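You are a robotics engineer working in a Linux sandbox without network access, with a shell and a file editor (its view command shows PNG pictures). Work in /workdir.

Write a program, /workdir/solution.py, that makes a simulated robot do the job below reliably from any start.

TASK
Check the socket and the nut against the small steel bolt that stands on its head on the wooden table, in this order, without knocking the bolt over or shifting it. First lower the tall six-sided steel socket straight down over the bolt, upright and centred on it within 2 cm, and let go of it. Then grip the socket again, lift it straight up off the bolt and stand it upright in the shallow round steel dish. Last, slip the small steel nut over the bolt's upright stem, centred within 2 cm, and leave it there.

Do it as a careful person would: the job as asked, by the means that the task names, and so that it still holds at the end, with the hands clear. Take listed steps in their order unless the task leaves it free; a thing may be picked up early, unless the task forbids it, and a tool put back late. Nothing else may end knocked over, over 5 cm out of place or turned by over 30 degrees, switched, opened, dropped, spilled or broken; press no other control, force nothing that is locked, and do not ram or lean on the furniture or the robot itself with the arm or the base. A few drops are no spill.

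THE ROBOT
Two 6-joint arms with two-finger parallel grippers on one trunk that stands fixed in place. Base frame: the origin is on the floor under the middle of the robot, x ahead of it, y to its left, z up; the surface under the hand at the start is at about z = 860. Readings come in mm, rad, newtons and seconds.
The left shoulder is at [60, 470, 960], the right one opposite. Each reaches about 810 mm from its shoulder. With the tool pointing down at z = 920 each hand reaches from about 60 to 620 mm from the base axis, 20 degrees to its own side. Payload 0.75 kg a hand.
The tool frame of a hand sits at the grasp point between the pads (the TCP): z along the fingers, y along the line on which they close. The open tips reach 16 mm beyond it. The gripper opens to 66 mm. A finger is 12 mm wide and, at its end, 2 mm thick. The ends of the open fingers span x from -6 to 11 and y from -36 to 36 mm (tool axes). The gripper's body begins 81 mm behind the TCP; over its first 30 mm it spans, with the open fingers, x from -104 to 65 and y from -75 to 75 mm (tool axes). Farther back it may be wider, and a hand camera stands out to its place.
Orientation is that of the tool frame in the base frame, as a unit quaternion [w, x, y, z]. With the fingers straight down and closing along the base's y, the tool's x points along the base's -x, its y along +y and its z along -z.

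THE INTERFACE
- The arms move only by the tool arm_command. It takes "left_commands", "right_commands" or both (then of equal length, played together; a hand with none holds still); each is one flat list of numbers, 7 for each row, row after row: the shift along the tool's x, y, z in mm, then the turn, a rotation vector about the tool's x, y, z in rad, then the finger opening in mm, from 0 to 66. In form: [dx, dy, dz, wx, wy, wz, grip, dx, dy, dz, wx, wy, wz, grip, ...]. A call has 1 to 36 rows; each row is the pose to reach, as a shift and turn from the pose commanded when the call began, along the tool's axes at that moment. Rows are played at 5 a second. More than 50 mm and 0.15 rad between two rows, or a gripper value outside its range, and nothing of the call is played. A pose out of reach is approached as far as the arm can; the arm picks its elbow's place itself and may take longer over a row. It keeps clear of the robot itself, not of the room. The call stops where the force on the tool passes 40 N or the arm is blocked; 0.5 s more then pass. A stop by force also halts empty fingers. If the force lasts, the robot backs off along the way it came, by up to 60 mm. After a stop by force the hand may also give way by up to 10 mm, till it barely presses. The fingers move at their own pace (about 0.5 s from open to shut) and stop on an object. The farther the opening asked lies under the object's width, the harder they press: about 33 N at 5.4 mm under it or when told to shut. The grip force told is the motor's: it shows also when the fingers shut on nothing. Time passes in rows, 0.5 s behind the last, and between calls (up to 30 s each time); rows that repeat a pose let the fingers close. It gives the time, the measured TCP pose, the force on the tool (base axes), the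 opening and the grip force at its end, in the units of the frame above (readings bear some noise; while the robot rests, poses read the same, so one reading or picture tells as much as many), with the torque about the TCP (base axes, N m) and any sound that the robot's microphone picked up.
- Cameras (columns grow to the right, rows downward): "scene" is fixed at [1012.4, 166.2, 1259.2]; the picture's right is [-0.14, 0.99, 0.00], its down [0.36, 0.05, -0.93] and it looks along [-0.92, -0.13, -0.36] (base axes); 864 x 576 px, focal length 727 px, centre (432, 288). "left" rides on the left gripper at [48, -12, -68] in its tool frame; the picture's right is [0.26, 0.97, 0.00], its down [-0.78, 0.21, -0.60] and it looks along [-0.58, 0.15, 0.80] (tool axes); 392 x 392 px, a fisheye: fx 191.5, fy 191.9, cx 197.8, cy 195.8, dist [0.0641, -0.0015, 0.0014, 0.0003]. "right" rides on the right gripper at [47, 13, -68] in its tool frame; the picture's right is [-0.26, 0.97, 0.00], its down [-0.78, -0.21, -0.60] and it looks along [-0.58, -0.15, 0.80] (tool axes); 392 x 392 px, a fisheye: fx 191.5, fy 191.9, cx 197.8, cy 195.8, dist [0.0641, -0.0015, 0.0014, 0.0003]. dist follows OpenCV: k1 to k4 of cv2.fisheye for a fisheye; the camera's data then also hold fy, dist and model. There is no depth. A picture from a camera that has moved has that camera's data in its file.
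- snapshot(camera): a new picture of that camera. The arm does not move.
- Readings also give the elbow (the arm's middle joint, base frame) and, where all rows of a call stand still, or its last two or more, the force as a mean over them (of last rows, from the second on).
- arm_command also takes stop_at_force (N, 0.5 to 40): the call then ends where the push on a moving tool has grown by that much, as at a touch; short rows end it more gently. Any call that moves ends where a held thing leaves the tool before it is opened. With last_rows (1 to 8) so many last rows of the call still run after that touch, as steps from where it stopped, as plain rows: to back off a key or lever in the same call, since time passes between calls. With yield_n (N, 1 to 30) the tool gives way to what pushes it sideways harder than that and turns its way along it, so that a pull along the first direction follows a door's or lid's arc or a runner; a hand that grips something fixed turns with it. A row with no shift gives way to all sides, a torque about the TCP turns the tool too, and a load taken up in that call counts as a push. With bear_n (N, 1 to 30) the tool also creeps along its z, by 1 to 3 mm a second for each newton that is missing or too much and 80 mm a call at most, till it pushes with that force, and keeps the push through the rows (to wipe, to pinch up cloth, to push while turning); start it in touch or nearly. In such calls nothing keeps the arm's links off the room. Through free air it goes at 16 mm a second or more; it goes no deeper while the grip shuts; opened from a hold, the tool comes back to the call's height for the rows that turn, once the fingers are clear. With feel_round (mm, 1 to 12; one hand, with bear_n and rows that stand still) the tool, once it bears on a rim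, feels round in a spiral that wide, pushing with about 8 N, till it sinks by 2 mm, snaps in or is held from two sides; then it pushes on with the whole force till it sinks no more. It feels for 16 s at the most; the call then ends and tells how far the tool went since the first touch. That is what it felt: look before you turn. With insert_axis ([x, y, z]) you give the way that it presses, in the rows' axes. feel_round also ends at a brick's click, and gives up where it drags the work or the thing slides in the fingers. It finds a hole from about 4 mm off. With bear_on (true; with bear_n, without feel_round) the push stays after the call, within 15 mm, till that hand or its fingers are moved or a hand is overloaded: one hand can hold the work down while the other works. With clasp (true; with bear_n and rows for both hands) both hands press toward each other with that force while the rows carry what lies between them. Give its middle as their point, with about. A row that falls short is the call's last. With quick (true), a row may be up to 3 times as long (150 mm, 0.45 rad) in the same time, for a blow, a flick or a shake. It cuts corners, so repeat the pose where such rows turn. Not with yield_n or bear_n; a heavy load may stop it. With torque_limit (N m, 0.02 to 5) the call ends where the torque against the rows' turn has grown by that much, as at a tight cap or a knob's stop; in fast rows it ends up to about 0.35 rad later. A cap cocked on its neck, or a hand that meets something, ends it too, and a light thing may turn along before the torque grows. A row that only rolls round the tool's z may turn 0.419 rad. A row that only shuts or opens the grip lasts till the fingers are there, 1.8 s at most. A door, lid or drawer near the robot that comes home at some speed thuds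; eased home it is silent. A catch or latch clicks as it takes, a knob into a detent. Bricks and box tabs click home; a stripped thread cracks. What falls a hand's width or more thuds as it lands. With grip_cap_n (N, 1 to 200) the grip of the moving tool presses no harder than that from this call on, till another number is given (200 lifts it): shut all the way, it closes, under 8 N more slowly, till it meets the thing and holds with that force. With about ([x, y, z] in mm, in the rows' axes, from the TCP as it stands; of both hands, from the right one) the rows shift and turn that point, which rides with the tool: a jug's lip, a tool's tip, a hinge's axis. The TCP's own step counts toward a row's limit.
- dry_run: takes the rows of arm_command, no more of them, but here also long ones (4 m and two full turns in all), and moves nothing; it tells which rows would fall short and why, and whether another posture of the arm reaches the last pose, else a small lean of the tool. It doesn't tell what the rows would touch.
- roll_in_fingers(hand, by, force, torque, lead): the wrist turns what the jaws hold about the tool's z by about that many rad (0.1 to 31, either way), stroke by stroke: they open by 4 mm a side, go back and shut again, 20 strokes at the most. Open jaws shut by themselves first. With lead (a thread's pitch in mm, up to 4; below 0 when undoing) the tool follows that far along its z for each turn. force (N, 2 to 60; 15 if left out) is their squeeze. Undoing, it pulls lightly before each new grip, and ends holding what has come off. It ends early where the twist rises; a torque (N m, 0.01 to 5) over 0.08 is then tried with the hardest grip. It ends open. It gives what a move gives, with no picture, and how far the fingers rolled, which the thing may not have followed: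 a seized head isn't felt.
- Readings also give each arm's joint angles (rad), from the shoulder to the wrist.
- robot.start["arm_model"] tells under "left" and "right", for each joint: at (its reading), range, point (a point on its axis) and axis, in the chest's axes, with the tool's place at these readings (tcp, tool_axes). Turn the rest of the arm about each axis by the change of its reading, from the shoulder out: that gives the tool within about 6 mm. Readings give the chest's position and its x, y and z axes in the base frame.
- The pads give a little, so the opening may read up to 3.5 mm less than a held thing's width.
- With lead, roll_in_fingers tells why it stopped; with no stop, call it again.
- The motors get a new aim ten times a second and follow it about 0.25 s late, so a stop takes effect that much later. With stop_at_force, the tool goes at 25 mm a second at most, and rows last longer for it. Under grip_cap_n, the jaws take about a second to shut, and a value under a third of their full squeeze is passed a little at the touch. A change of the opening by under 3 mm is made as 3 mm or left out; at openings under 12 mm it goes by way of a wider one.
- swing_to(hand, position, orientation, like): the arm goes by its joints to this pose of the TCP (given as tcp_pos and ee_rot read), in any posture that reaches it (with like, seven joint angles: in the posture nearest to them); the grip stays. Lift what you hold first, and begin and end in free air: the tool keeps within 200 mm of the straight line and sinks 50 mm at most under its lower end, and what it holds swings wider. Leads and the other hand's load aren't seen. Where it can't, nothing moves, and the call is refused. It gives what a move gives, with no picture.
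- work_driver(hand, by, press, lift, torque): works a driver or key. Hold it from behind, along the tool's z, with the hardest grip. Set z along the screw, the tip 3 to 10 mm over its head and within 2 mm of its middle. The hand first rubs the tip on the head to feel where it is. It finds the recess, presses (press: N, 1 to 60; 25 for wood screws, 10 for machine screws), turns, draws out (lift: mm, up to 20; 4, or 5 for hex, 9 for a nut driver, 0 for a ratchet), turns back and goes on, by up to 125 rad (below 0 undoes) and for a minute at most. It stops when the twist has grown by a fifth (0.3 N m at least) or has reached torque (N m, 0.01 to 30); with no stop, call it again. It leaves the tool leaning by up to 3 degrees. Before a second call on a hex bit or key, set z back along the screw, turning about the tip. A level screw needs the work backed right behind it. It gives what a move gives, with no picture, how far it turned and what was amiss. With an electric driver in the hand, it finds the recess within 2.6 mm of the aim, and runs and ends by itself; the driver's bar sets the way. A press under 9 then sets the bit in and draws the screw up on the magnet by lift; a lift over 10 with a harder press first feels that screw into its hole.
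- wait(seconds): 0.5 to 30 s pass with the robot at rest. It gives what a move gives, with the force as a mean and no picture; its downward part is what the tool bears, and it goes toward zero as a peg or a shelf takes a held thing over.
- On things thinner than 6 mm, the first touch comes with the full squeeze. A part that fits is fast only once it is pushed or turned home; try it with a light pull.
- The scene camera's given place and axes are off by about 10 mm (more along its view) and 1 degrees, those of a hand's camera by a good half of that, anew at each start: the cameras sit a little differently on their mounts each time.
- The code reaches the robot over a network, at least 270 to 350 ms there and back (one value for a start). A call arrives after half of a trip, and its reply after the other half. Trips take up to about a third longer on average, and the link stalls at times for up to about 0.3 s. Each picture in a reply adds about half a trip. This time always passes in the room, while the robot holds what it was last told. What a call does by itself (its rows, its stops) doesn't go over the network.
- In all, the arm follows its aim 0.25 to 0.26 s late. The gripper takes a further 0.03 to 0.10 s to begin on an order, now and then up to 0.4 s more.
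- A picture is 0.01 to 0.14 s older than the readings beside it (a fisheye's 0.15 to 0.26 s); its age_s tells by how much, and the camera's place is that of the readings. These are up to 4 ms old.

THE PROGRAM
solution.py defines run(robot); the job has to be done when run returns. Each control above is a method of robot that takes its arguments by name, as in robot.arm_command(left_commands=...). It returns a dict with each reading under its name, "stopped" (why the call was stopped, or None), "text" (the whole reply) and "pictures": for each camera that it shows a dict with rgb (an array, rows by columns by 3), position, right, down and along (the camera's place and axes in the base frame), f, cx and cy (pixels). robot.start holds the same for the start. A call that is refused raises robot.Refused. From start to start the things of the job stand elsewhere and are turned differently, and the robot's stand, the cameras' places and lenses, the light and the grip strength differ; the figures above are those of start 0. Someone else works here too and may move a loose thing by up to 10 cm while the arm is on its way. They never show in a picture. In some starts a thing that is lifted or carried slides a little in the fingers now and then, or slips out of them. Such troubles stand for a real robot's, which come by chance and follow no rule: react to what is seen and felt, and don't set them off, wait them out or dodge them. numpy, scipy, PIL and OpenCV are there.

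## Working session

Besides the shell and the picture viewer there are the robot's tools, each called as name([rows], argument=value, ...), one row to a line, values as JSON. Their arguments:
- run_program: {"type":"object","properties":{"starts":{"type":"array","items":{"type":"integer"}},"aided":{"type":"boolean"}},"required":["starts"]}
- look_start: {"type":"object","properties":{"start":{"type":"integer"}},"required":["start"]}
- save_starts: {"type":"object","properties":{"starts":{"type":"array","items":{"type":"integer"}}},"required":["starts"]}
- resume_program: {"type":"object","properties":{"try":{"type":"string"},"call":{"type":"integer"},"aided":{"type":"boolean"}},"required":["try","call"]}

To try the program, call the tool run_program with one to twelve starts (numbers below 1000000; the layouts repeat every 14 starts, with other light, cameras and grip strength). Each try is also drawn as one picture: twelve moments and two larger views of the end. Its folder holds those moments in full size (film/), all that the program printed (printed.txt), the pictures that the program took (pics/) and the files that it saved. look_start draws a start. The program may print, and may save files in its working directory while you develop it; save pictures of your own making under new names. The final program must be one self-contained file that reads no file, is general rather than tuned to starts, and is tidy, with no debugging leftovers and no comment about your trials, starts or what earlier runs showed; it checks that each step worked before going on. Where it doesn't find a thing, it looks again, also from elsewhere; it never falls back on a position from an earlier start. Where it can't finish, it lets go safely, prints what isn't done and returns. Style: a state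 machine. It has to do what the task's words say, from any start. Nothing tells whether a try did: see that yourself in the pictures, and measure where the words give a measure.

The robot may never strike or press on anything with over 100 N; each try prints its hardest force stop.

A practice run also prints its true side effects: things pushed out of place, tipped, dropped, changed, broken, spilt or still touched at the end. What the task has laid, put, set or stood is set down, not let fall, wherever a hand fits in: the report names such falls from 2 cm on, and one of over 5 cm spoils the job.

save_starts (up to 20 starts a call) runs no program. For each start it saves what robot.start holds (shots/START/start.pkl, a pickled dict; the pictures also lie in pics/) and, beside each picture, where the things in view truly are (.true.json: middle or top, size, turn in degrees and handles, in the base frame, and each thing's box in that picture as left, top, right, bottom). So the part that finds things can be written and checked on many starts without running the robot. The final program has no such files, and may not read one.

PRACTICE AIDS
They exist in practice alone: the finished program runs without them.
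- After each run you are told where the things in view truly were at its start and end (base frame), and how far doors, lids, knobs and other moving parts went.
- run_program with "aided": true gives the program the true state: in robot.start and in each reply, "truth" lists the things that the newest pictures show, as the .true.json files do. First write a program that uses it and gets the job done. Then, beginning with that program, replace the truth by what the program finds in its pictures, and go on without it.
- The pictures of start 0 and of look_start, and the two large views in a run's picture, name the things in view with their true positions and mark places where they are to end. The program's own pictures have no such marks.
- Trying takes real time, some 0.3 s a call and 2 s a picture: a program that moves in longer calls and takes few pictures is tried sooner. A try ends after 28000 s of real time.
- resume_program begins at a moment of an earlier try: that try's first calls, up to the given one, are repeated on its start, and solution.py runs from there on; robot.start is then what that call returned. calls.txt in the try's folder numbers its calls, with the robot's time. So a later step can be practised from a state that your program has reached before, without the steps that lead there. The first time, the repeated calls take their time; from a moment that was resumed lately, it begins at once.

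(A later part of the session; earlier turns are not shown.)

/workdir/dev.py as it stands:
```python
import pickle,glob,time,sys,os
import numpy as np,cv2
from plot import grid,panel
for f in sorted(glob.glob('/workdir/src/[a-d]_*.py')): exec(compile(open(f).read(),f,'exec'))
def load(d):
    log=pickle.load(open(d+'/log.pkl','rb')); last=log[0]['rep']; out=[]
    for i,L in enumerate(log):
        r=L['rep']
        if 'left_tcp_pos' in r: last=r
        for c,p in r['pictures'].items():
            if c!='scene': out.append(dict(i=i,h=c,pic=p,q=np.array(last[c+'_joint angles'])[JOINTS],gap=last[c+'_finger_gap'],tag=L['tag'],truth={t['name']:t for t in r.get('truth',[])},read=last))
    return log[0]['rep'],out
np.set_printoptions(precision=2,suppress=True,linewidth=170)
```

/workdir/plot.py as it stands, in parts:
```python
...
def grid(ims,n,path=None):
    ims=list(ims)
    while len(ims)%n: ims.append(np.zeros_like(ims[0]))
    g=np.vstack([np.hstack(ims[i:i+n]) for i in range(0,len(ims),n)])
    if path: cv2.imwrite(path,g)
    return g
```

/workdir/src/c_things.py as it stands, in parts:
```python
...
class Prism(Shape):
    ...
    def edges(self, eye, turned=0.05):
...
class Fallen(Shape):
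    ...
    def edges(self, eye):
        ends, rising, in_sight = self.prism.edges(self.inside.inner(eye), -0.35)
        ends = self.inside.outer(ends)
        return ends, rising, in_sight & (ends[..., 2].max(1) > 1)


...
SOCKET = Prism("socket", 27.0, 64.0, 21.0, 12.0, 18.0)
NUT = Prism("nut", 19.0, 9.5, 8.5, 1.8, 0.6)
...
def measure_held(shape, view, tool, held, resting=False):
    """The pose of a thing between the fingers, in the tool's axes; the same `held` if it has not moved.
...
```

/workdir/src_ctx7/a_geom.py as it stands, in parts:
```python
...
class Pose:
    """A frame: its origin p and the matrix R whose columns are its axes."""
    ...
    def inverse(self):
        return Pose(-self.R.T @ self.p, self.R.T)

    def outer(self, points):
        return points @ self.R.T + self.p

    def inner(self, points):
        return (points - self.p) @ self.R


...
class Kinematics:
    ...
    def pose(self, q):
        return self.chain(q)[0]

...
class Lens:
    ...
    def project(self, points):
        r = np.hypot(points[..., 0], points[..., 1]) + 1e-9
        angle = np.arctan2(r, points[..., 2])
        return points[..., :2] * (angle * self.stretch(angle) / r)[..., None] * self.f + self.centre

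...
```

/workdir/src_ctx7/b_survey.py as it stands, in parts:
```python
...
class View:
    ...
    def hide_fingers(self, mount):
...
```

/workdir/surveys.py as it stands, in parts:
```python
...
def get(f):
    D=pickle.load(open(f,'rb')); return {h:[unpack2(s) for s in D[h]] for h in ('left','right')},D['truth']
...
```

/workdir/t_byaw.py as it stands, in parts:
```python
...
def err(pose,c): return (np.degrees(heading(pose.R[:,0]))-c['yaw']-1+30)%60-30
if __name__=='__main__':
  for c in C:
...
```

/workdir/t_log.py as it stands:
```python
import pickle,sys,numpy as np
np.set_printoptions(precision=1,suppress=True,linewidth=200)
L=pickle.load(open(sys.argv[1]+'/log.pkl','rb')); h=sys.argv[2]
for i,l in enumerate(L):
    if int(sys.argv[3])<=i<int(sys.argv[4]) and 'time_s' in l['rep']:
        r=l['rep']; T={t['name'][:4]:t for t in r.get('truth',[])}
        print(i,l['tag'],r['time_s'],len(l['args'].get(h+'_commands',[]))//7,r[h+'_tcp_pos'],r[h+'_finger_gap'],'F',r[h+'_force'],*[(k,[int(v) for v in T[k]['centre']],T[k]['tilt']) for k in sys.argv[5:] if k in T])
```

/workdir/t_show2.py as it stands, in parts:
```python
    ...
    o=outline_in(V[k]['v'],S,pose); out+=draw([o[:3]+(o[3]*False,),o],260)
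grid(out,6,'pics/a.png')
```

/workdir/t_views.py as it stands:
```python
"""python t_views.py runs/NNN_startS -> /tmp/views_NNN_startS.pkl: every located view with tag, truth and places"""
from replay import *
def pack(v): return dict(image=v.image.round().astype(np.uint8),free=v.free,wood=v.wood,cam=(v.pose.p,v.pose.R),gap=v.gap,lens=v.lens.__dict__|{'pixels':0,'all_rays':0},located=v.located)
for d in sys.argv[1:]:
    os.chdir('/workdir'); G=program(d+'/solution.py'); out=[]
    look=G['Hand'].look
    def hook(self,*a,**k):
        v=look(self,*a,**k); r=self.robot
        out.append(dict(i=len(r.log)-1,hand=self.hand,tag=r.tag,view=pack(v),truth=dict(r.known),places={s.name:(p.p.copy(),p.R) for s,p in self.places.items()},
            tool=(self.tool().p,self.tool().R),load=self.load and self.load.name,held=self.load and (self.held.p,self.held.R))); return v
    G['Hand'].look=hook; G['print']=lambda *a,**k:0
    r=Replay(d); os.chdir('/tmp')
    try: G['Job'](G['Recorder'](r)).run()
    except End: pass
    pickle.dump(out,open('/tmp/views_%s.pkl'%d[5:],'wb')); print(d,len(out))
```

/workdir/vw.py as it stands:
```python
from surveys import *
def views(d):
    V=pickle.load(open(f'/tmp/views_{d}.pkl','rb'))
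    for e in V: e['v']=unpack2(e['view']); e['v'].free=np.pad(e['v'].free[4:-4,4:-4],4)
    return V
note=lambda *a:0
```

run_program(starts=[16,17,19,21,22,24,25,26], aided=true)

```text
start 16: the program ran to its end; ended at 801 s after 453 calls; force stops 0; side effects: none; picture: runs/030_start16/film.png
truly, at the start (base frame, mm): deep plug socket middle [240.0, 59.0, 892.0], turned -17.0 degrees; bolt middle [358.0, 15.0, 876.0], turned -158.0 degrees; parts dish middle [454.0, -20.0, 873.0], turned 99.0 degrees; nut middle [341.0, -211.0, 865.0], turned -176.0 degrees; two-cycle oil bottle cap middle [500.0, -300.0, 1004.0], turned -90.0 degrees; mixing cup middle [300.0, -300.0, 911.0], turned -90.0 degrees; two-cycle oil bottle middle [500.0, -300.0, 935.0], turned -90.0 degrees; shop rag middle [302.0, -372.0, 865.0], its own corners [[343.0, -358.0, 861.0], [337.0, -355.0, 862.0], [327.0, -353.0, 861.0], [333.0, -323.0, 865.0]], 33% lying open; coolant bottle cap middle [560.0, -410.0, 1004.0], turned -90.0 degrees; stir stick middle [240.0, -430.0, 863.0], turned -90.0 degrees; coolant overflow tank middle [610.0, -180.0, 920.0], turned -90.0 degrees; coolant bottle middle [560.0, -410.0, 935.0], turned -90.0 degrees; mixing fuel bottle middle [450.0, -510.0, 935.0], turned -90.0 degrees; rubber stamp middle [620.0, 200.0, 899.0], turned -180.0 degrees; service card middle [600.0, 300.0, 861.0], turned -180.0 degrees
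truly, at the end (base frame, mm): deep plug socket middle [453.0, -20.0, 896.0], turned 7.0 degrees; bolt middle [358.0, 15.0, 876.0], turned -154.0 degrees; parts dish middle [454.0, -20.0, 873.0], turned 99.0 degrees; nut middle [358.0, 15.0, 871.0], turned -95.0 degrees; mixing cup middle [300.0, -300.0, 911.0], turned -90.0 degrees; shop rag middle [302.0, -372.0, 865.0], its own corners [[343.0, -358.0, 861.0], [337.0, -355.0, 862.0], [327.0, -353.0, 861.0], [333.0, -323.0, 865.0]], 33% lying open; stir stick middle [240.0, -430.0, 863.0], turned -90.0 degrees; two-cycle oil bottle cap middle [500.0, -300.0, 1004.0], turned -90.0 degrees; mixing fuel bottle cap middle [450.0, -510.0, 1004.0], turned -90.0 degrees; two-cycle oil bottle middle [500.0, -300.0, 935.0], turned -90.0 degrees; mixing fuel bottle middle [450.0, -510.0, 935.0], turned -90.0 degrees; coolant bottle middle [560.0, -410.0, 935.0], turned -90.0 degrees
Done: lower the socket over the bolt (1.4 mm off centre).
Done: stand the socket in the dish (0.7 mm off centre).
Trouble: the nut has slid in the fingers.
Trouble: the nut does not go over the bolt.
Done: slip the nut over the bolt (0.4 mm off centre).

start 17: the program ran to its end; ended at 1353 s after 701 calls; force stops 0; side effects: none; picture: runs/030_start17/film.png
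truly, at the start (base frame, mm): deep plug socket middle [292.0, 88.0, 892.0], turned -92.0 degrees; bolt middle [409.0, -2.0, 876.0], turned -141.0 degrees; parts dish middle [603.0, 54.0, 873.0], turned 128.0 degrees; nut middle [292.0, -113.0, 865.0], turned 87.0 degrees; mixing cup middle [350.0, -250.0, 911.0], turned -90.0 degrees; two-cycle oil bottle cap middle [550.0, -250.0, 1004.0], turned -90.0 degrees; shop rag middle [352.0, -322.0, 865.0], its own corners [[393.0, -308.0, 861.0], [387.0, -305.0, 862.0], [377.0, -303.0, 861.0], [383.0, -273.0, 865.0]], 33% lying open; two-cycle oil bottle middle [550.0, -250.0, 935.0], turned -90.0 degrees; stir stick middle [290.0, -380.0, 863.0], turned -90.0 degrees; coolant overflow tank middle [660.0, -130.0, 920.0], turned -90.0 degrees; coolant bottle cap middle [610.0, -360.0, 1004.0], turned -90.0 degrees; mixing fuel bottle cap middle [500.0, -460.0, 1004.0], turned -90.0 degrees
truly, at the end (base frame, mm): deep plug socket middle [603.0, 53.0, 896.0], turned -157.0 degrees; bolt middle [410.0, -1.0, 876.0], turned -141.0 degrees; parts dish middle [603.0, 54.0, 873.0], turned 128.0 degrees; nut middle [410.0, -1.0, 871.0], turned 99.0 degrees; mixing cup middle [350.0, -250.0, 911.0], turned -90.0 degrees; stir stick middle [290.0, -380.0, 863.0], turned -90.0 degrees; shop rag middle [352.0, -322.0, 865.0], its own corners [[393.0, -308.0, 861.0], [387.0, -305.0, 862.0], [377.0, -303.0, 861.0], [383.0, -273.0, 865.0]], 33% lying open; mixing fuel bottle cap middle [500.0, -460.0, 1004.0], turned -90.0 degrees; two-cycle oil bottle cap middle [550.0, -250.0, 1004.0], turned -90.0 degrees; mixing fuel bottle middle [500.0, -460.0, 935.0], turned -90.0 degrees; two-cycle oil bottle middle [550.0, -250.0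, 935.0], turned -90.0 degrees; coolant bottle cap middle [610.0, -360.0, 1004.0], turned -90.0 degrees
Done: lower the socket over the bolt (0.8 mm off centre).
Done: stand the socket in the dish (1.0 mm off centre).
Trouble: the nut has slid in the fingers.
Trouble: the nut has slid in the fingers.
Trouble: the nut does not go over the bolt.
Trouble: the nut has slid in the fingers.
Trouble: the nut does not go over the bolt.
Trouble: the nut has slid in the fingers.
Trouble: the nut has slid in the fingers.
Done: slip the nut over the bolt (0.2 mm off centre).

start 19: the program ran to its end; ended at 779 s after 427 calls; force stops 0; side effects: none; picture: runs/030_start19/film.png
truly, at the start (base frame, mm): deep plug socket middle [339.0, 191.0, 892.0], turned -65.0 degrees; bolt middle [437.0, 11.0, 876.0], turned 162.0 degrees; parts dish middle [541.0, 128.0, 873.0], turned -115.0 degrees; nut middle [402.0, -104.0, 865.0], turned 96.0 degrees; mixing cup middle [350.0, -200.0, 911.0], turned -90.0 degrees; shop rag middle [352.0, -272.0, 865.0], its own corners [[393.0, -258.0, 861.0], [387.0, -255.0, 862.0], [377.0, -253.0, 861.0], [383.0, -223.0, 865.0]], 33% lying open; two-cycle oil bottle cap middle [550.0, -200.0, 1004.0], turned -90.0 degrees; stir stick middle [290.0, -330.0, 863.0], turned -90.0 degrees; two-cycle oil bottle middle [550.0, -200.0, 935.0], turned -90.0 degrees; mixing fuel bottle cap middle [500.0, -410.0, 1004.0], turned -90.0 degrees; coolant bottle cap middle [610.0, -310.0, 1004.0], turned -90.0 degrees; coolant overflow tank middle [660.0, -80.0, 920.0], turned -90.0 degrees; mixing fuel bottle middle [500.0, -410.0, 935.0], turned -90.0 degrees; coolant bottle middle [610.0, -310.0, 935.0], turned -90.0 degrees
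truly, at the end (base frame, mm): deep plug socket middle [542.0, 128.0, 896.0], turned -36.0 degrees; bolt middle [437.0, 12.0, 876.0], turned 161.0 degrees; parts dish middle [541.0, 128.0, 873.0], turned -115.0 degrees; nut middle [437.0, 12.0, 871.0], turned 161.0 degrees; stir stick middle [290.0, -330.0, 863.0], turned -90.0 degrees; mixing cup middle [357.0, -202.0, 911.0], turned -87.0 degrees; shop rag middle [355.0, -273.0, 866.0], its own corners [[395.0, -259.0, 861.0], [390.0, -256.0, 862.0], [381.0, -255.0, 861.0], [390.0, -225.0, 867.0]], 31% lying open; mixing fuel bottle cap middle [500.0, -410.0, 1004.0], turned -90.0 degrees; mixing fuel bottle middle [500.0, -410.0, 935.0], turned -90.0 degrees; two-cycle oil bottle cap middle [550.0, -200.0, 1004.0], turned -90.0 degrees; two-cycle oil bottle middle [550.0, -200.0, 935.0], turned -90.0 degrees; coolant bottle cap middle [610.0, -310.0, 1004.0], turned -90.0 degrees
Done: lower the socket over the bolt (0.5 mm off centre).
Done: stand the socket in the dish (0.7 mm off centre).
Trouble: the nut does not go over the bolt.
Done: slip the nut over the bolt (0.4 mm off centre).

start 21: the program ran to its end; ended at 963 s after 542 calls; force stops 0; side effects: none; picture: runs/030_start21/film.png
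truly, at the start (base frame, mm): deep plug socket middle [292.0, 103.0, 892.0], turned -79.0 degrees; bolt middle [425.0, -17.0, 876.0], turned -44.0 degrees; parts dish middle [574.0, 65.0, 873.0], turned 115.0 degrees; nut middle [321.0, -88.0, 865.0], turned -28.0 degrees; mixing cup middle [300.0, -250.0, 911.0], turned -90.0 degrees; two-cycle oil bottle cap middle [500.0, -250.0, 1004.0], turned -90.0 degrees; two-cycle oil bottle middle [500.0, -250.0, 935.0], turned -90.0 degrees; shop rag middle [302.0, -322.0, 865.0], its own corners [[343.0, -308.0, 861.0], [337.0, -305.0, 862.0], [327.0, -303.0, 861.0], [333.0, -273.0, 865.0]], 33% lying open; rubber stamp middle [620.0, 250.0, 899.0], turned -180.0 degrees; stir stick middle [240.0, -380.0, 863.0], turned -90.0 degrees; coolant overflow tank middle [610.0, -130.0, 920.0], turned -90.0 degrees; service card middle [600.0, 350.0, 861.0], turned -180.0 degrees; coolant bottle cap middle [560.0, -360.0, 1004.0], turned -90.0 degrees; mixing fuel bottle cap middle [450.0, -460.0, 1004.0], turned -90.0 degrees; coolant bottle middle [560.0, -360.0, 935.0], turned -90.0 degrees
truly, at the end (base frame, mm): deep plug socket middle [574.0, 64.0, 896.0], turned -39.0 degrees; bolt middle [427.0, -14.0, 876.0], turned -45.0 degrees; parts dish middle [574.0, 65.0, 873.0], turned 115.0 degrees; nut middle [427.0, -14.0, 871.0], turned -45.0 degrees; mixing cup middle [300.0, -250.0, 911.0], turned -90.0 degrees; stir stick middle [240.0, -380.0, 863.0], turned -90.0 degrees; shop rag middle [302.0, -322.0, 865.0], its own corners [[343.0, -308.0, 861.0], [337.0, -305.0, 862.0], [327.0, -303.0, 861.0], [333.0, -273.0, 865.0]], 33% lying open; mixing fuel bottle cap middle [450.0, -460.0, 1004.0], turned -90.0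 degrees; two-cycle oil bottle cap middle [500.0, -250.0, 1004.0], turned -90.0 degrees; mixing fuel bottle middle [450.0, -460.0, 935.0], turned -90.0 degrees; two-cycle oil bottle middle [500.0, -250.0, 935.0], turned -90.0 degrees; coolant bottle cap middle [560.0, -360.0, 1004.0], turned -90.0 degrees; coolant bottle middle [560.0, -360.0, 935.0], turned -90.0 degrees
Done: lower the socket over the bolt (0.6 mm off centre).
Done: stand the socket in the dish (1.4 mm off centre).
Trouble: the nut does not go over the bolt.
Trouble: the nut does not go over the bolt.
Done: slip the nut over the bolt (0.5 mm off centre).

start 22: the program ran to its end; ended at 390 s after 174 calls; force stops 1, the hardest at 40 N; side effects: plug socket tipped; picture: runs/030_start22/film.png
truly, at the start (base frame, mm): deep plug socket middle [307.0, 48.0, 892.0], turned -55.0 degrees; bolt middle [480.0, -60.0, 876.0], turned 28.0 degrees; parts dish middle [437.0, 123.0, 873.0], turned 153.0 degrees; nut middle [311.0, -93.0, 865.0], turned -156.0 degrees; mixing cup middle [300.0, -300.0, 911.0], turned -90.0 degrees; two-cycle oil bottle cap middle [500.0, -300.0, 1004.0], turned -90.0 degrees; two-cycle oil bottle middle [500.0, -300.0, 935.0], turned -90.0 degrees; shop rag middle [302.0, -372.0, 865.0], its own corners [[342.0, -358.0, 861.0], [337.0, -355.0, 862.0], [327.0, -353.0, 861.0], [333.0, -323.0, 865.0]], 33% lying open; coolant overflow tank middle [610.0, -180.0, 920.0], turned -90.0 degrees; stir stick middle [240.0, -430.0, 863.0], turned -90.0 degrees; coolant bottle cap middle [560.0, -410.0, 1004.0], turned -90.0 degrees; coolant bottle middle [560.0, -410.0, 935.0], turned -90.0 degrees; mixing fuel bottle middle [450.0, -510.0, 935.0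], turned -90.0 degrees; rubber stamp middle [620.0, 200.0, 899.0], turned 180.0 degrees; service card middle [600.0, 300.0, 861.0], turned 180.0 degrees
truly, at the end (base frame, mm): deep plug socket middle [260.0, -172.0, 874.0], turned -98.0 degrees; bolt middle [480.0, -60.0, 876.0], turned 28.0 degrees; parts dish middle [437.0, 123.0, 873.0], turned 153.0 degrees; nut middle [311.0, -93.0, 865.0], turned -156.0 degrees; mixing cup middle [284.0, -328.0, 911.0], turned -59.0 degrees; stir stick middle [239.0, -430.0, 863.0], turned -89.0 degrees; shop rag middle [316.0, -389.0, 866.0], its own corners [[348.0, -360.0, 861.0], [342.0, -359.0, 862.0], [333.0, -362.0, 861.0], [324.0, -332.0, 865.0]], 33% lying open; two-cycle oil bottle cap middle [500.0, -300.0, 1004.0], turned -90.0 degrees; mixing fuel bottle cap middle [450.0, -510.0, 1004.0], turned -90.0 degrees; two-cycle oil bottle middle [500.0, -300.0, 935.0], turned -90.0 degrees; mixing fuel bottle middle [450.0, -510.0, 935.0], turned -90.0 degrees; coolant bottle cap middle [560.0, -410.0, 1004.0], turned -90.0 degrees; coolant bottle middle [560.0, -410.0, 935.0], turned -90.0 degrees
Done: lower the socket over the bolt (1.0 mm off centre).
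Trouble: the right hand cannot reach [428.   2. 908.].
Trouble: the right hand cannot reach [ 314. -179.  918.].
Trouble: the right hand cannot reach [ 314. -179.  921.].
Trouble: the right hand cannot reach [ 294. -179.  926.].
Trouble: the socket has slid in the fingers.
Trouble: the right arm stopped in row 3 (right hand): the force on the tool passed its limit at 40 N (the readings are from after the stop); the commanded pose is now the measured one.
Not done: stand the socket in the dish.
Not done: slip the nut over the bolt.

start 24: the program ran to its end; ended at 802 s after 387 calls; force stops 0; side effects: none; picture: runs/030_start24/film.png
truly, at the start (base frame, mm): deep plug socket middle [245.0, 217.0, 892.0], turned -74.0 degrees; bolt middle [315.0, -3.0, 876.0], turned 175.0 degrees; parts dish middle [496.0, 173.0, 873.0], turned -29.0 degrees; nut middle [263.0, -50.0, 865.0], turned 98.0 degrees; mixing cup middle [300.0, -250.0, 911.0], turned -90.0 degrees; two-cycle oil bottle cap middle [500.0, -250.0, 1004.0], turned -90.0 degrees; two-cycle oil bottle middle [500.0, -250.0, 935.0], turned -90.0 degrees; shop rag middle [302.0, -322.0, 865.0], its own corners [[343.0, -308.0, 861.0], [337.0, -305.0, 862.0], [327.0, -303.0, 861.0], [333.0, -273.0, 865.0]], 33% lying open; coolant overflow tank middle [610.0, -130.0, 920.0], turned -90.0 degrees; stir stick middle [240.0, -380.0, 863.0], turned -90.0 degrees; coolant bottle cap middle [560.0, -360.0, 1004.0], turned -90.0 degrees; rubber stamp middle [620.0, 250.0, 899.0], turned -180.0 degrees
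truly, at the end (base frame, mm): deep plug socket middle [495.0, 173.0, 896.0], turned -36.0 degrees; bolt middle [315.0, -5.0, 876.0], turned 174.0 degrees; parts dish middle [496.0, 173.0, 873.0], turned -29.0 degrees; nut middle [315.0, -5.0, 871.0], turned 54.0 degrees; mixing cup middle [300.0, -250.0, 911.0], turned -90.0 degrees; stir stick middle [240.0, -380.0, 863.0], turned -90.0 degrees; shop rag middle [302.0, -322.0, 865.0], its own corners [[343.0, -308.0, 861.0], [337.0, -305.0, 862.0], [327.0, -303.0, 861.0], [333.0, -273.0, 865.0]], 33% lying open; mixing fuel bottle cap middle [450.0, -460.0, 1004.0], turned -90.0 degrees; two-cycle oil bottle cap middle [500.0, -250.0, 1004.0], turned -90.0 degrees; mixing fuel bottle middle [450.0, -460.0, 935.0], turned -90.0 degrees; two-cycle oil bottle middle [500.0, -250.0, 935.0], turned -90.0 degrees; coolant bottle cap middle [560.0, -360.0, 1004.0], turned -90.0 degrees; coolant bottle middle [560.0, -360.0, 935.0], turned -90.0 degrees
Trouble: the socket does not go over the bolt.
Done: lower the socket over the bolt (0.5 mm off centre).
Trouble: the socket has slid in the fingers.
Done: stand the socket in the dish (0.9 mm off centre).
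Trouble: the nut has slid in the fingers.
Trouble: the bolt is not seen where it was expected.
Done: slip the nut over the bolt (1.6 mm off centre).

start 25: the program ran to its end; ended at 382 s after 185 calls; force stops 0; side effects: head bolt tipped; plug socket tipped; head bolt was pushed out of place; picture: runs/030_start25/film.png
truly, at the start (base frame, mm): deep plug socket middle [310.0, 168.0, 892.0], turned 62.0 degrees; bolt middle [376.0, 53.0, 876.0], turned -126.0 degrees; parts dish middle [576.0, 159.0, 873.0], turned -162.0 degrees; nut middle [226.0, -54.0, 865.0], turned 125.0 degrees; mixing cup middle [300.0, -200.0, 911.0], turned -90.0 degrees; two-cycle oil bottle cap middle [500.0, -200.0, 1004.0], turned -90.0 degrees; shop rag middle [302.0, -272.0, 865.0], its own corners [[343.0, -258.0, 861.0], [337.0, -255.0, 862.0], [327.0, -253.0, 861.0], [333.0, -223.0, 865.0]], 33% lying open; two-cycle oil bottle middle [500.0, -200.0, 935.0], turned -90.0 degrees; stir stick middle [240.0, -330.0, 863.0], turned -90.0 degrees; coolant overflow tank middle [610.0, -80.0, 920.0], turned -90.0 degrees; coolant bottle cap middle [560.0, -310.0, 1004.0], turned -90.0 degrees; mixing fuel bottle cap middle [450.0, -410.0, 1004.0], turned -90.0 degrees; coolant bottle middle [560.0, -310.0, 935.0], turned -90.0 degrees; mixing fuel bottle middle [450.0, -410.0, 935.0], turned -90.0 degrees; rubber stamp middle [620.0, 300.0, 899.0], turned -180.0 degrees
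truly, at the end (base frame, mm): deep plug socket middle [477.0, 249.0, 874.0], turned 55.0 degrees; bolt middle [405.0, 141.0, 866.0], turned -165.0 degrees; parts dish middle [576.0, 159.0, 873.0], turned -162.0 degrees; nut middle [226.0, -54.0, 865.0], turned 125.0 degrees; stir stick middle [240.0, -330.0, 863.0], turned -90.0 degrees; mixing cup middle [300.0, -200.0, 911.0], turned -90.0 degrees; shop rag middle [302.0, -272.0, 865.0], its own corners [[343.0, -258.0, 861.0], [337.0, -255.0, 862.0], [327.0, -253.0, 861.0], [333.0, -223.0, 865.0]], 33% lying open; mixing fuel bottle cap middle [450.0, -410.0, 1004.0], turned -90.0 degrees; mixing fuel bottle middle [450.0, -410.0, 935.0], turned -90.0 degrees; two-cycle oil bottle cap middle [500.0, -200.0, 1004.0], turned -90.0 degrees; coolant bottle cap middle [560.0, -310.0, 1004.0], turned -90.0 degrees; two-cycle oil bottle middle [500.0, -200.0, 935.0], turned -90.0 degrees; coolant bottle middle [560.0, -310.0, 935.0], turned -90.0 degrees
Trouble: the socket has slid in the fingers.
Done: lower the socket over the bolt (0.6 mm off centre).
Trouble: the socket has slid in the fingers.
Not done: stand the socket in the dish.
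Not done: slip the nut over the bolt.

start 26: the program ran to its end; ended at 414 s after 188 calls; force stops 0; side effects: none; picture: runs/030_start26/film.png
truly, at the start (base frame, mm): deep plug socket middle [344.0, 106.0, 892.0], turned 34.0 degrees; bolt middle [389.0, -114.0, 876.0], turned 40.0 degrees; parts dish middle [390.0, 252.0, 873.0], turned -99.0 degrees; nut middle [256.0, -174.0, 865.0], turned 28.0 degrees; mixing cup middle [300.0, -250.0, 911.0], turned -90.0 degrees; two-cycle oil bottle cap middle [500.0, -250.0, 1004.0], turned -90.0 degrees; shop rag middle [302.0, -322.0, 865.0], its own corners [[343.0, -308.0, 861.0], [337.0, -305.0, 862.0], [327.0, -303.0, 861.0], [333.0, -273.0, 865.0]], 33% lying open; two-cycle oil bottle middle [500.0, -250.0, 935.0], turned -90.0 degrees; stir stick middle [240.0, -380.0, 863.0], turned -90.0 degrees; coolant overflow tank middle [610.0, -130.0, 920.0], turned -90.0 degrees; coolant bottle cap middle [560.0, -360.0, 1004.0], turned -90.0 degrees; mixing fuel bottle cap middle [450.0, -460.0, 1004.0], turned -90.0 degrees; coolant bottle middle [560.0, -360.0, 935.0], turned -90.0 degrees; rubber stamp middle [620.0, 250.0, 899.0], turned -180.0 degrees; mixing fuel bottle middle [450.0, -460.0, 935.0], turned -90.0 degrees
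truly, at the end (base frame, mm): deep plug socket middle [390.0, 251.0, 896.0], turned 41.0 degrees; bolt middle [391.0, -113.0, 876.0], turned 42.0 degrees; parts dish middle [390.0, 252.0, 873.0], turned -99.0 degrees; nut middle [391.0, -113.0, 871.0], turned 102.0 degrees; mixing cup middle [300.0, -250.0, 911.0], turned -90.0 degrees; stir stick middle [240.0, -380.0, 863.0], turned -90.0 degrees; shop rag middle [302.0, -322.0, 865.0], its own corners [[343.0, -308.0, 861.0], [337.0, -305.0, 862.0], [327.0, -303.0, 861.0], [333.0, -273.0, 865.0]], 33% lying open; mixing fuel bottle cap middle [450.0, -460.0, 1004.0], turned -90.0 degrees; two-cycle oil bottle cap middle [500.0, -250.0, 1004.0], turned -90.0 degrees; mixing fuel bottle middle [450.0, -460.0, 935.0], turned -90.0 degrees; two-cycle oil bottle middle [500.0, -250.0, 935.0], turned -90.0 degrees; coolant bottle cap middle [560.0, -360.0, 1004.0], turned -90.0 degrees; coolant bottle middle [560.0, -360.0, 935.0], turned -90.0 degrees
Done: lower the socket over the bolt (1.2 mm off centre).
Done: stand the socket in the dish (0.5 mm off centre).
Done: slip the nut over the bolt (1.9 mm off centre).
```

```bash
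cd /workdir; awk '/^== verify/{f=1} f' runs/030_start22/notes.txt | cut -c1-170 | grep -v "^look\|^held" | head -70
```

```text
== verify 84 right [('deep', [481, -60, 892], 0), ('bolt', [480, -60, 876], 0), ('part', [437, 123, 873], 0), ('nut', [311, -93, 865], 0)]
move over [491.04 -65.97 942.75] [460.43 -60.02 992.68] [(0, 95)]
climb [-0.2  -0.23  1.05]
move over [460.99 -59.67 994.63] [494.35 -96.16 992.68] []
spot socket [489.53 -68.21 860.  ] [ 1.21 -0.39 -0.68] [0.84 0.38 0.27] [  0. 165. 131.]
== find 89 right [('deep', [481, -60, 892], 0), ('bolt', [480, -60, 876], 0), ('part', [437, 123, 873], 0), ('nut', [311, -93, 865], 0)]
plan socket [14.28  5.96  1.  ] -1.08 right
plan socket [11.12  4.91  1.  ] -0.48 left
move over [494.72 -95.64 994.33] [373.51  41.98 973.  ] []
move over [373.78  41.78 973.22] [409.48  18.12 973.  ] []
spot dish [448.05 112.89 860.  ] [-1.45 -4.61  0.  ] [0.85 0.45 0.36] [ 0. 24. 27.]
move over [410.09  17.6  973.17] [461.65 -60.35 992.  ] []
move over [461.36 -60.24 993.44] [495.5  -96.56 992.  ] []
spot socket [489.5  -68.17 860.  ] [-0.03  0.04  0.  ] [0.78 0.34 0.26] [  0. 131. 160.]
== take 97 right [('deep', [481, -60, 892], 0), ('bolt', [480, -60, 876], 0), ('part', [437, 123, 873], 0), ('nut', [311, -93, 865], 0)]
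plan socket [1.07 5.97 0.9 ] -1.06 right
plan socket [0.89 4.93 0.85] -0.46 left
plan socket [1.07 5.97 0.9 ] -1.06 right
move over [494.93 -96.   992.41] [483.84 -66.36 971.7 ] []
confirm socket 3 [489.5  -68.04 860.  ] [0.   0.13 0.  ] 0.7 [0.91]
confirm socket 4 [489.4  -68.15 860.  ] [-0.1 -0.1  0. ] 0.89 []
lower [-0.02 -0.29  7.83] 6.0
lower [-0.35 -1.1   0.92] 5.48
confirm socket 5 [489.38 -68.16 860.  ] [-0.02 -0.02  0.  ] 0.78 []
at grasp [-0.77 -1.21 -0.52] [-0.32 -1.17  0.93]
gripped 26.9 [ 0.59 -0.31  0.4   8.22 -3.81  7.59]
climb [-0.15  0.62 -3.26]
rise 45.98 [-0.17  0.57 42.71]
== bring 109 right [('deep', [480, -61, 935], 0), ('bolt', [480, -60, 876], 0), ('part', [437, 123, 873], 0), ('nut', [311, -93, 865], 0)]
move over [483.4  -66.66 933.03] [ 350.85 -142.91  907.54] [(0, 77), (11, 77), (11, 45), (14, 45), (14, 61), (20, 61), (20, 69), (24, 69), (24, 77), (25, 77), (25, 125), 
climb [ 0.3   0.32 -0.28]
climb [-0.76 -1.04  0.87]
climb [-1.11 -1.08 -1.26]
climb [-0.13  1.42  2.99]
climb [-0.73 -1.17 -0.77]
climb [0.07 0.72 2.64]
climb [-0.14 -0.81  1.05]
climb [-0.9   0.89 -2.67]
climb [-0.03  0.03 -1.89]
climb [-0.04  0.32  1.41]
climb [-1.13 -0.68 -4.98]
climb [-0.69  0.09  6.65]
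climb [ 0.64  0.41 -2.81]
move over [ 353.28 -139.88  917.99] [476.77  93.42 934.11] [(0, 56), (4, 56), (4, 48), (17, 48), (17, 72), (-1, 72)]
climb [3.13 0.65 1.6 ]
climb [2.52 3.37 9.28]
TROUBLE the right hand cannot reach [428.   2. 908.] [ 350.68 -129.76  917.66]
== recover 130 right [('deep', [345, -120, 892], 1), ('bolt', [480, -60, 876], 0), ('part', [437, 123, 873], 0), ('nut', [311, -93, 865], 0)]
move over [ 349.8  -129.57  917.54] [ 313.91 -178.67  901.39] [(0, 58), (-1, 58)]
TROUBLE the right hand cannot reach [ 314. -179.  918.] [ 349.8  -129.57  917.54]
== recover 131 right [('deep', [345, -120, 892], 1), ('bolt', [480, -60, 876], 0), ('part', [437, 123, 873], 0), ('nut', [311, -93, 865], 0)]
move over [ 349.91 -129.59  917.49] [ 313.56 -178.58  901.42] [(0, 61), (-1, 61)]
climb [ 0.58 -1.62 -3.84]
climb [-0.74 -1.08 -3.26]
TROUBLE the right hand cannot reach [ 314. -179.  921.] [ 342.68 -138.29  918.04]
== recover 134 right [('deep', [338, -129, 893], 1), ('bolt', [480, -60, 876], 0), ('part', [437, 123, 873], 0), ('nut', [311, -93, 865], 0)]
move over [ 342.54 -138.34  917.64] [ 293.51 -178.84  901.42] [(0, 66), (-1, 66)]
climb [-0.18 -0.55 -2.25]
TROUBLE the right hand cannot reach [ 294. -179.  926.] [ 316.41 -169.34  923.47]
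== recover 136 right [('deep', [315, -156, 892], 1), ('bolt', [480, -60, 876], 0), ('part', [437, 123, 873], 0), ('nut', [311, -93, 865], 0)]
move over [ 316.85 -169.3   923.78] [ 252.87 -179.76  897.74] [(0, 187), (-1, 187)]
climb [-1.41 -0.98 -4.09]
climb [ 1.34 -0.68  3.03]
TROUBLE the socket has slid in the fingers [ 317.8  -170.29 1049.96]
== recover 140 right [('deep', [316, -157, 1018], 1), ('bolt', [480, -60, 876], 0), ('part', [437, 123, 873], 0), ('nut', [311, -93, 865], 0)]
move over [ 317.76 -170.26 1049.83] [ 289.54 -178.66  903.57] [(0, 194), (-1, 194)]
climb [ 0.44  3.97 -2.48]
lower [ 1.52  1.56 31.52] 6.0
TROUBLE the right arm stopped in row 3 (right hand): the force on the tool passed its limit at 40 N (the readings are from after the stop); the commanded pose is now the 
== recover 145 right [('deep', [307, -174, 902], 36), ('bolt', [480, -60, 876], 0), ('part', [437, 123, 873], 0), ('nut', [311, -93, 865], 0)]
```

```bash
cd /workdir && awk '/^== verify/{f=1} f' runs/030_start25/notes.txt | cut -c1-190 | grep -v "^look" | head -50
```

```text
== verify 104 left [('deep', [376, 52, 892], 0), ('bolt', [376, 53, 876], 0), ('part', [576, 159, 873], 0), ('nut', [226, -54, 865], 0)]
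move over [379.77  48.57 943.1 ] [391.43  74.66 992.59] [(0, 93)]
climb [ 0.28 -0.91 -0.31]
move over [391.24  74.79 991.88] [351.6   44.43 992.59] []
spot socket [377.38  51.61 860.  ] [-0.18  0.03 -0.59] [0.99 0.26 0.25] [  0. 142. 152.]
== find 109 left [('deep', [376, 52, 892], 0), ('bolt', [376, 53, 876], 0), ('part', [576, 159, 873], 0), ('nut', [226, -54, 865], 0)]
plan socket [inf  0.  0.] -1.02 right
plan socket [11.42  0.12  1.  ] 1.05 left
move over [351.37  44.62 992.95] [ 536.1   208.16 1060.  ] []
move over [ 535.68  207.82 1059.77] [537.34 152.38 999.17] []
spot dish [577.69 157.56 860.  ] [2.19 0.06 0.  ] [0.95 0.31 0.22] [ 0. 19. 28.]
move over [ 538.14  153.14 1000.07] [391.25  74.69 992.  ] []
move over [392.05  74.99 989.5 ] [351.42  44.47 992.  ] []
spot socket [377.39  51.74 860.  ] [0.01 0.13 0.  ] [0.98 0.3  0.39] [  0. 142. 131.]
== take 117 left [('deep', [376, 52, 892], 0), ('bolt', [376, 53, 876], 0), ('part', [576, 159, 873], 0), ('nut', [226, -54, 865], 0)]
plan socket [inf  0.  0.] -1.02 right
plan socket [0.45 5.36 0.45] 0.0 left
plan socket [0.45 5.36 0.45] 0.0 left
move over [352.01  44.46 992.72] [376.84  52.46 972.71] []
confirm socket 3 [377.38  51.72 860.  ] [-0.01 -0.02  0.  ] 0.93 [0.93]
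confirm socket 4 [377.42  51.67 860.  ] [ 0.04 -0.05  0.  ] 0.9 [0.71]
lower [ 0.18 -0.66  8.29] 6.0
lower [ 0.64 -0.77  4.23] 5.81
lower [-0.52 -0.36  0.99] 2.96
confirm socket 5 [377.41  51.62 860.  ] [-0.01 -0.05  0.  ] 1.0 [0.55]
at grasp [-0.34 -0.72 -0.48] [-0.52 -0.52  0.58]
held socket [-0.17  0.29  0.01 -4.13  0.5   4.89] 1.0
gripped 26.6 [ -0.34   0.21   0.24   1.63 -14.28  -6.18]
climb [-1.04  1.58 -4.47]
climb [ 0.29 -0.25  4.91]
rise 45.97 [ 0.35 -0.25 50.89]
held socket [  0.35   0.1   -4.99   3.97  -0.15 -24.45] 0.4
== bring 131 left [('deep', [375, 54, 893], 1), ('bolt', [376, 53, 876], 0), ('part', [576, 159, 873], 0), ('nut', [226, -54, 865], 0)]
move over [376.38  51.95 942.05] [470.91 101.78 910.18] [(0, 82), (8, 82), (8, 50), (-1, 50)]
climb [-1.06 -2.12 -0.22]
climb [ 4.44 -7.62 28.82]
held socket [ -0.12   0.6    3.67 -12.48 -84.68  -1.86] 0.41
move over [469.32  90.3  931.39] [563.26 123.99 932.56] [(0, 48), (2, 48), (2, 56), (3, 56), (3, 72), (-1, 72)]
climb [-0.39  2.96 -6.55]
climb [-0.77  2.59 -5.28]
climb [-0.45  3.14 -4.83]
climb [-0.26  3.41  1.04]
climb [-0.58  4.01 -5.29]
climb [-1.19  1.18 -2.12]
climb [-1.57  2.71 -6.82]
climb [-2.4   1.12 -2.86]
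held socket [  0.12  -0.09  -0.55 -10.64 188.73  10.91] 0.38
climb [-0.66  1.87 -3.86]
climb [-0.33  1.53 -1.5 ]
climb [-1.71 -1.02 -5.86]
```

```bash
cd /workdir && python t_log.py runs/030_start22 right 108 131 deep | cut -c1-150 | awk 'NR%3==1'; python - <<'EOF'
import pickle,numpy as np
np.set_printoptions(precision=2,suppress=True,linewidth=170)
L=pickle.load(open('runs/030_start22/log.pkl','rb'))
print(np.array(L[0]['rep']['arm_model']['right']['range']).T)
for i in (108,112,116,120,124,127,129,135):
    r=L[i]['rep']
    if 'time_s' in r: print(i,np.array(r['right_joint angles']),r['right_tcp_pos'])
EOF
grep -h "^plan" runs/029_*/notes.txt runs/030_*/notes.txt | awk '{print $2,$3,$4,$5,$6,$7,$8}' | grep -v inf | wc -l; grep -n "move over" runs/030_start22/notes.txt | sed -n 22,24p | cut -c1-400
```

```text
109 bring 222.2 4 [479.1, -69.1, 930.4] 26.9 F [5.8, 7.9, -0.8] ('deep', [480, -61, 938], 0)
112 bring 229.6 6 [419.5, -107.5, 904.4] 26.9 F [2.5, 5.0, -1.8] ('deep', [416, -94, 910], 1)
116 bring 237.3 4 [393.9, -124.3, 927.5] 26.9 F [1.8, 2.2, -2.3] ('deep', [389, -111, 932], 1)
119 bring 249.0 5 [217.7, -301.3, 930.0] 26.9 F [9.2, 2.4, -7.3] ('deep', [217, -291, 934], 2)
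123 bring 258.5 5 [258.1, -250.9, 985.9] 26.9 F [-3.7, -2.8, -2.5] ('deep', [258, -242, 989], 3)
128 bring 272.7 7 [335.7, -149.6, 919.4] 27.1 F [1.0, 0.9, -0.5] ('deep', [330, -142, 892], 0)
[[-3.05 -1.82  0.    0.03 -3.05 -1.83 -3.05]
 [ 3.05  1.22  0.    3.11  3.05  2.2   3.05]]
112 [ 0.99  0.33  0.    1.94 -1.37  0.53  1.87] [419.5, -107.5, 904.4]
116 [ 0.92  0.15  0.    2.12 -1.51  0.28  1.79] [393.9, -124.3, 927.5]
129 [ 0.79  0.08  0.    2.31  2.41  0.26 -2.49] [351.5, -128.0, 919.3]
135 [ 0.77 -0.08  0.    2.48  2.33  0.26 -2.43] [317.9, -167.5, 925.4]
351
180:move over [ 316.85 -169.3   923.78] [ 252.87 -179.76  897.74] [(0, 187), (-1, 187)]
189:move over [ 317.76 -170.26 1049.83] [ 289.54 -178.66  903.57] [(0, 194), (-1, 194)]
199:move over [ 287.86 -176.6   931.1 ] [ 239.36 -173.41  927.85] [(0, 93), (-1, 93)]
```

```bash
cd /workdir && (python t_views.py runs/030_start25 > /tmp/v1.log 2>&1 &); python t_views.py runs/030_start22; sleep 5; cat /tmp/v1.log; cat replay.py | head -40
```

```text
runs/030_start22 53
runs/030_start25 60
"""replay(run_dir, hook): runs the run's own copy of the program (or solution.py) against the logged replies"""
import pickle,os,sys,numpy as np,cv2
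from plot import grid
class End(BaseException): pass
class Replay:
    class Refused(Exception): pass
    def __init__(s,d): s.log=pickle.load(open(d+'/log.pkl','rb')); s.start=s.log[0]['rep']; s.k=0
    def __getattr__(s,name):
        def call(**kw):
            s.k+=1
            if s.k>=len(s.log) or s.log[s.k]['name']!=name: raise End
            return s.log[s.k]['rep']
        return call
def program(path):
    G={'__name__':'x'}; cwd=os.getcwd(); src=open(path).read(); os.chdir('/tmp'); exec(compile(src,path,'exec'),G); os.chdir(cwd); return G
def replay(d,G):
    r=Replay(d); job=G['Job'](G['Recorder'](r)); G['R']=r
    try: job.run()
    except End: pass
    return job
def draw(parts,size=220):
    out=[]; H=size/2
    for im,e,_,ok in parts:
        c=e.mean((0,1)); r=max(20,abs(e-c).max()*1.4); k=H/r; A=np.array([[k,0,H-k*c[0]],[0,k,H-k*c[1]]])
        o=cv2.warpAffine(im[...,::-1].copy(),A,(size,size),flags=cv2.INTER_CUBIC); o=np.clip(255*(np.maximum(o,0)/np.percentile(o,99))**0.7,0,255).astype(np.uint8)
        for p,g in zip(e,ok):
            if g: cv2.line(o,*[tuple(np.round((A@np.r_[q,1])*16).astype(int)) for q in p],(0,255,0),1,cv2.LINE_AA,4)
        out.append(o)
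    return out
np.set_printoptions(precision=2,suppress=True,linewidth=170)
```

```bash
cd /workdir && cat > t_heldv.py <<'EOF'
"""python t_heldv.py run k...: held fit in these views (starting from the held pose of the view before)"""
from vw import *
from replay import draw,grid
def prep(V,k):
    e=V[k]; v=e['v']; tool=Pose(*e['tool']); v.free=np.pad(v.lens.all_rays[4:-4,4:-4,2]>0.5,4).astype(np.uint8)
    v.hide_fingers(tool.inverse()*v.pose); j=k-1
    while not V[j]['load']: j+=1
    S={'socket':SOCKET,'nut':NUT}[e['load']]; t=e['truth'][{'socket':'deep plug socket'}.get(S.name,S.name)]
    return S,v,tool,Pose(*V[j]['held']),t
if __name__=='__main__':
    d,*ks=sys.argv[1:]; V=views(d); out=[]
    if not ks: print([(k,e['i'],e['tag'][0]) for k,e in enumerate(V) if e['load']])
    for k in map(int,ks):
        S,v,tool,held,t=prep(V,k); new=measure_held(S,v,tool,held); new=new[0] if isinstance(new,tuple) else new
        print(k,(new-held),'foot z',(tool*new).p[2]-860,'true',t['centre'][2]-S.height/2-860,t['tilt'])
        im=v.image[...,::-1].clip(0,255).astype(np.uint8); out.append(im.copy()); im=im.copy()
        ends,_,ok=S.edges((tool*new).inner(v.pose.p))
        for p in v.project((tool*new).outer(ends))[ok]: cv2.line(im,*[tuple(np.round(q*16).astype(int)) for q in p],(0,255,0),1,cv2.LINE_AA,4)
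        out.append(im)
    if out: grid(out,4,'pics/a.png')
EOF
python t_heldv.py 030_start25; python t_log.py runs/030_start25 left 124 134 deep bolt | cut -c1-170
```

```text
[(19, 43, 't'), (20, 46, 't'), (21, 48, 'b'), (22, 51, 'b'), (23, 54, 'b'), (24, 55, 'r'), (32, 83, 't'), (33, 86, 't'), (34, 88, 'b'), (35, 92, 'b'), (36, 94, 'b'), (37, 96, 'l'), (38, 98, 'l'), (48, 126, 't'), (49, 130, 't'), (50, 134, 'b'), (51, 143, 'b'), (52, 148, 'b'), (53, 150, 'b'), (54, 152, 'l'), (55, 153, 'r')]
125 take 252.4 6 [376.6, 57.0, 886.7] 26.6 F [-4.0, 7.7, 1.4] ('deep', [375, 52, 892], 0) ('bolt', [376, 53, 876], 0)
127 take 255.1 3 [376.2, 57.3, 896.4] 26.6 F [12.2, -14.5, -4.5] ('deep', [375, 52, 902], 1) ('bolt', [376, 53, 876], 0)
128 take 258.0 10 [376.0, 58.6, 928.2] 26.6 F [-4.8, 6.8, -6.4] ('deep', [374, 54, 934], 1) ('bolt', [376, 53, 876], 0)
129 take 260.3 5 [377.4, 56.7, 937.4] 26.6 F [-4.3, 5.4, -3.9] ('deep', [375, 54, 893], 1) ('bolt', [376, 53, 876], 0)
131 bring 265.3 11 [426.2, 80.9, 937.6] 26.6 F [6.2, -8.4, 2.3] ('deep', [423, 78, 892], 1) ('bolt', [419, 78, 876], 0)
132 bring 267.5 7 [431.6, 75.2, 934.2] 26.6 F [8.7, -12.2, 17.5] ('deep', [426, 75, 894], 8) ('bolt', [420, 78, 876], 0)
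133 bring 270.6 11 [470.2, 94.6, 927.4] 28.6 F [7.6, -12.0, 13.5] ('deep', [452, 92, 894], 32) ('bolt', [438, 88, 877], 18)
```

```bash
cd /workdir && python t_heldv.py 030_start25 48 49 23 35
```

```text
Traceback (most recent call last):
  File "/workdir/t_heldv.py", line 14, in <module>
    S,v,tool,held,t=prep(V,k); new=measure_held(S,v,tool,held); new=new[0] if isinstance(new,tuple) else new
                                   ~~~~~~~~~~~~^^^^^^^^^^^^^^^
  File "/workdir/src/c_things.py", line 264, in measure_held
    note("held", shape.name, x, met)
    ^^^^
NameError: name 'note' is not defined. Did you mean: 'None'?
```

View /workdir/pics/a.png

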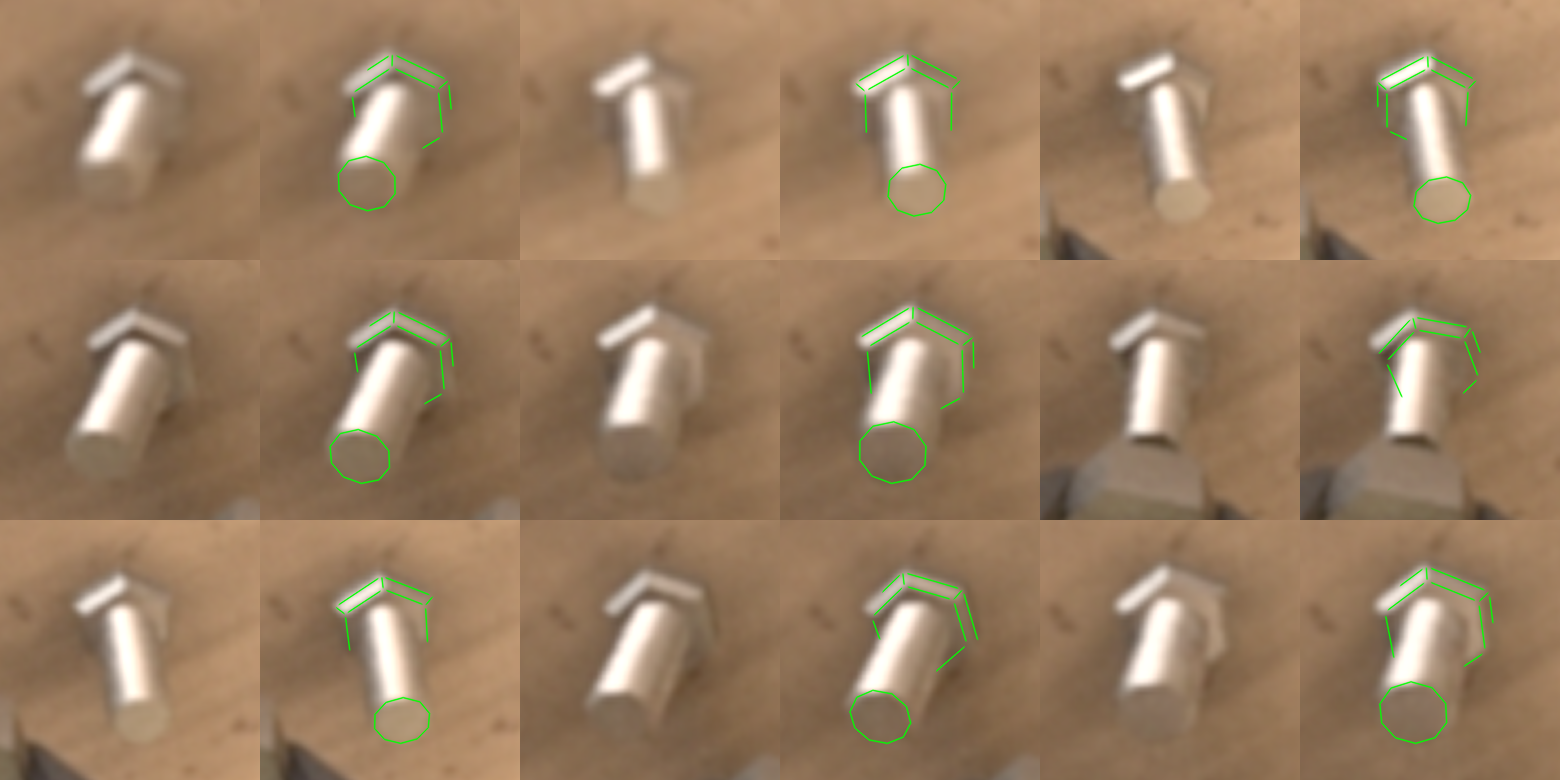

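```bash
cd /workdir && sed -i 's/^for f in sorted(glob.glob/def note(*a): pass\nfor f in sorted(glob.glob/' dev.py && python t_heldv.py 030_start25 48 49 23 35
```

```text
48 [0. 0. 0. 0. 0. 0.] foot z 0.026922773534806765 true 0.0 0
49 [ 1.78  0.17  4.66  0.01 -0.    0.02] foot z 46.28294899746345 true 1.0 1
23 [-1.32  1.04  1.76 -0.02 -0.07  0.02] foot z 43.10263945109432 true 46.0 2
35 [0. 0. 0. 0. 0. 0.] foot z 45.498838681866914 true 45.0 1
```

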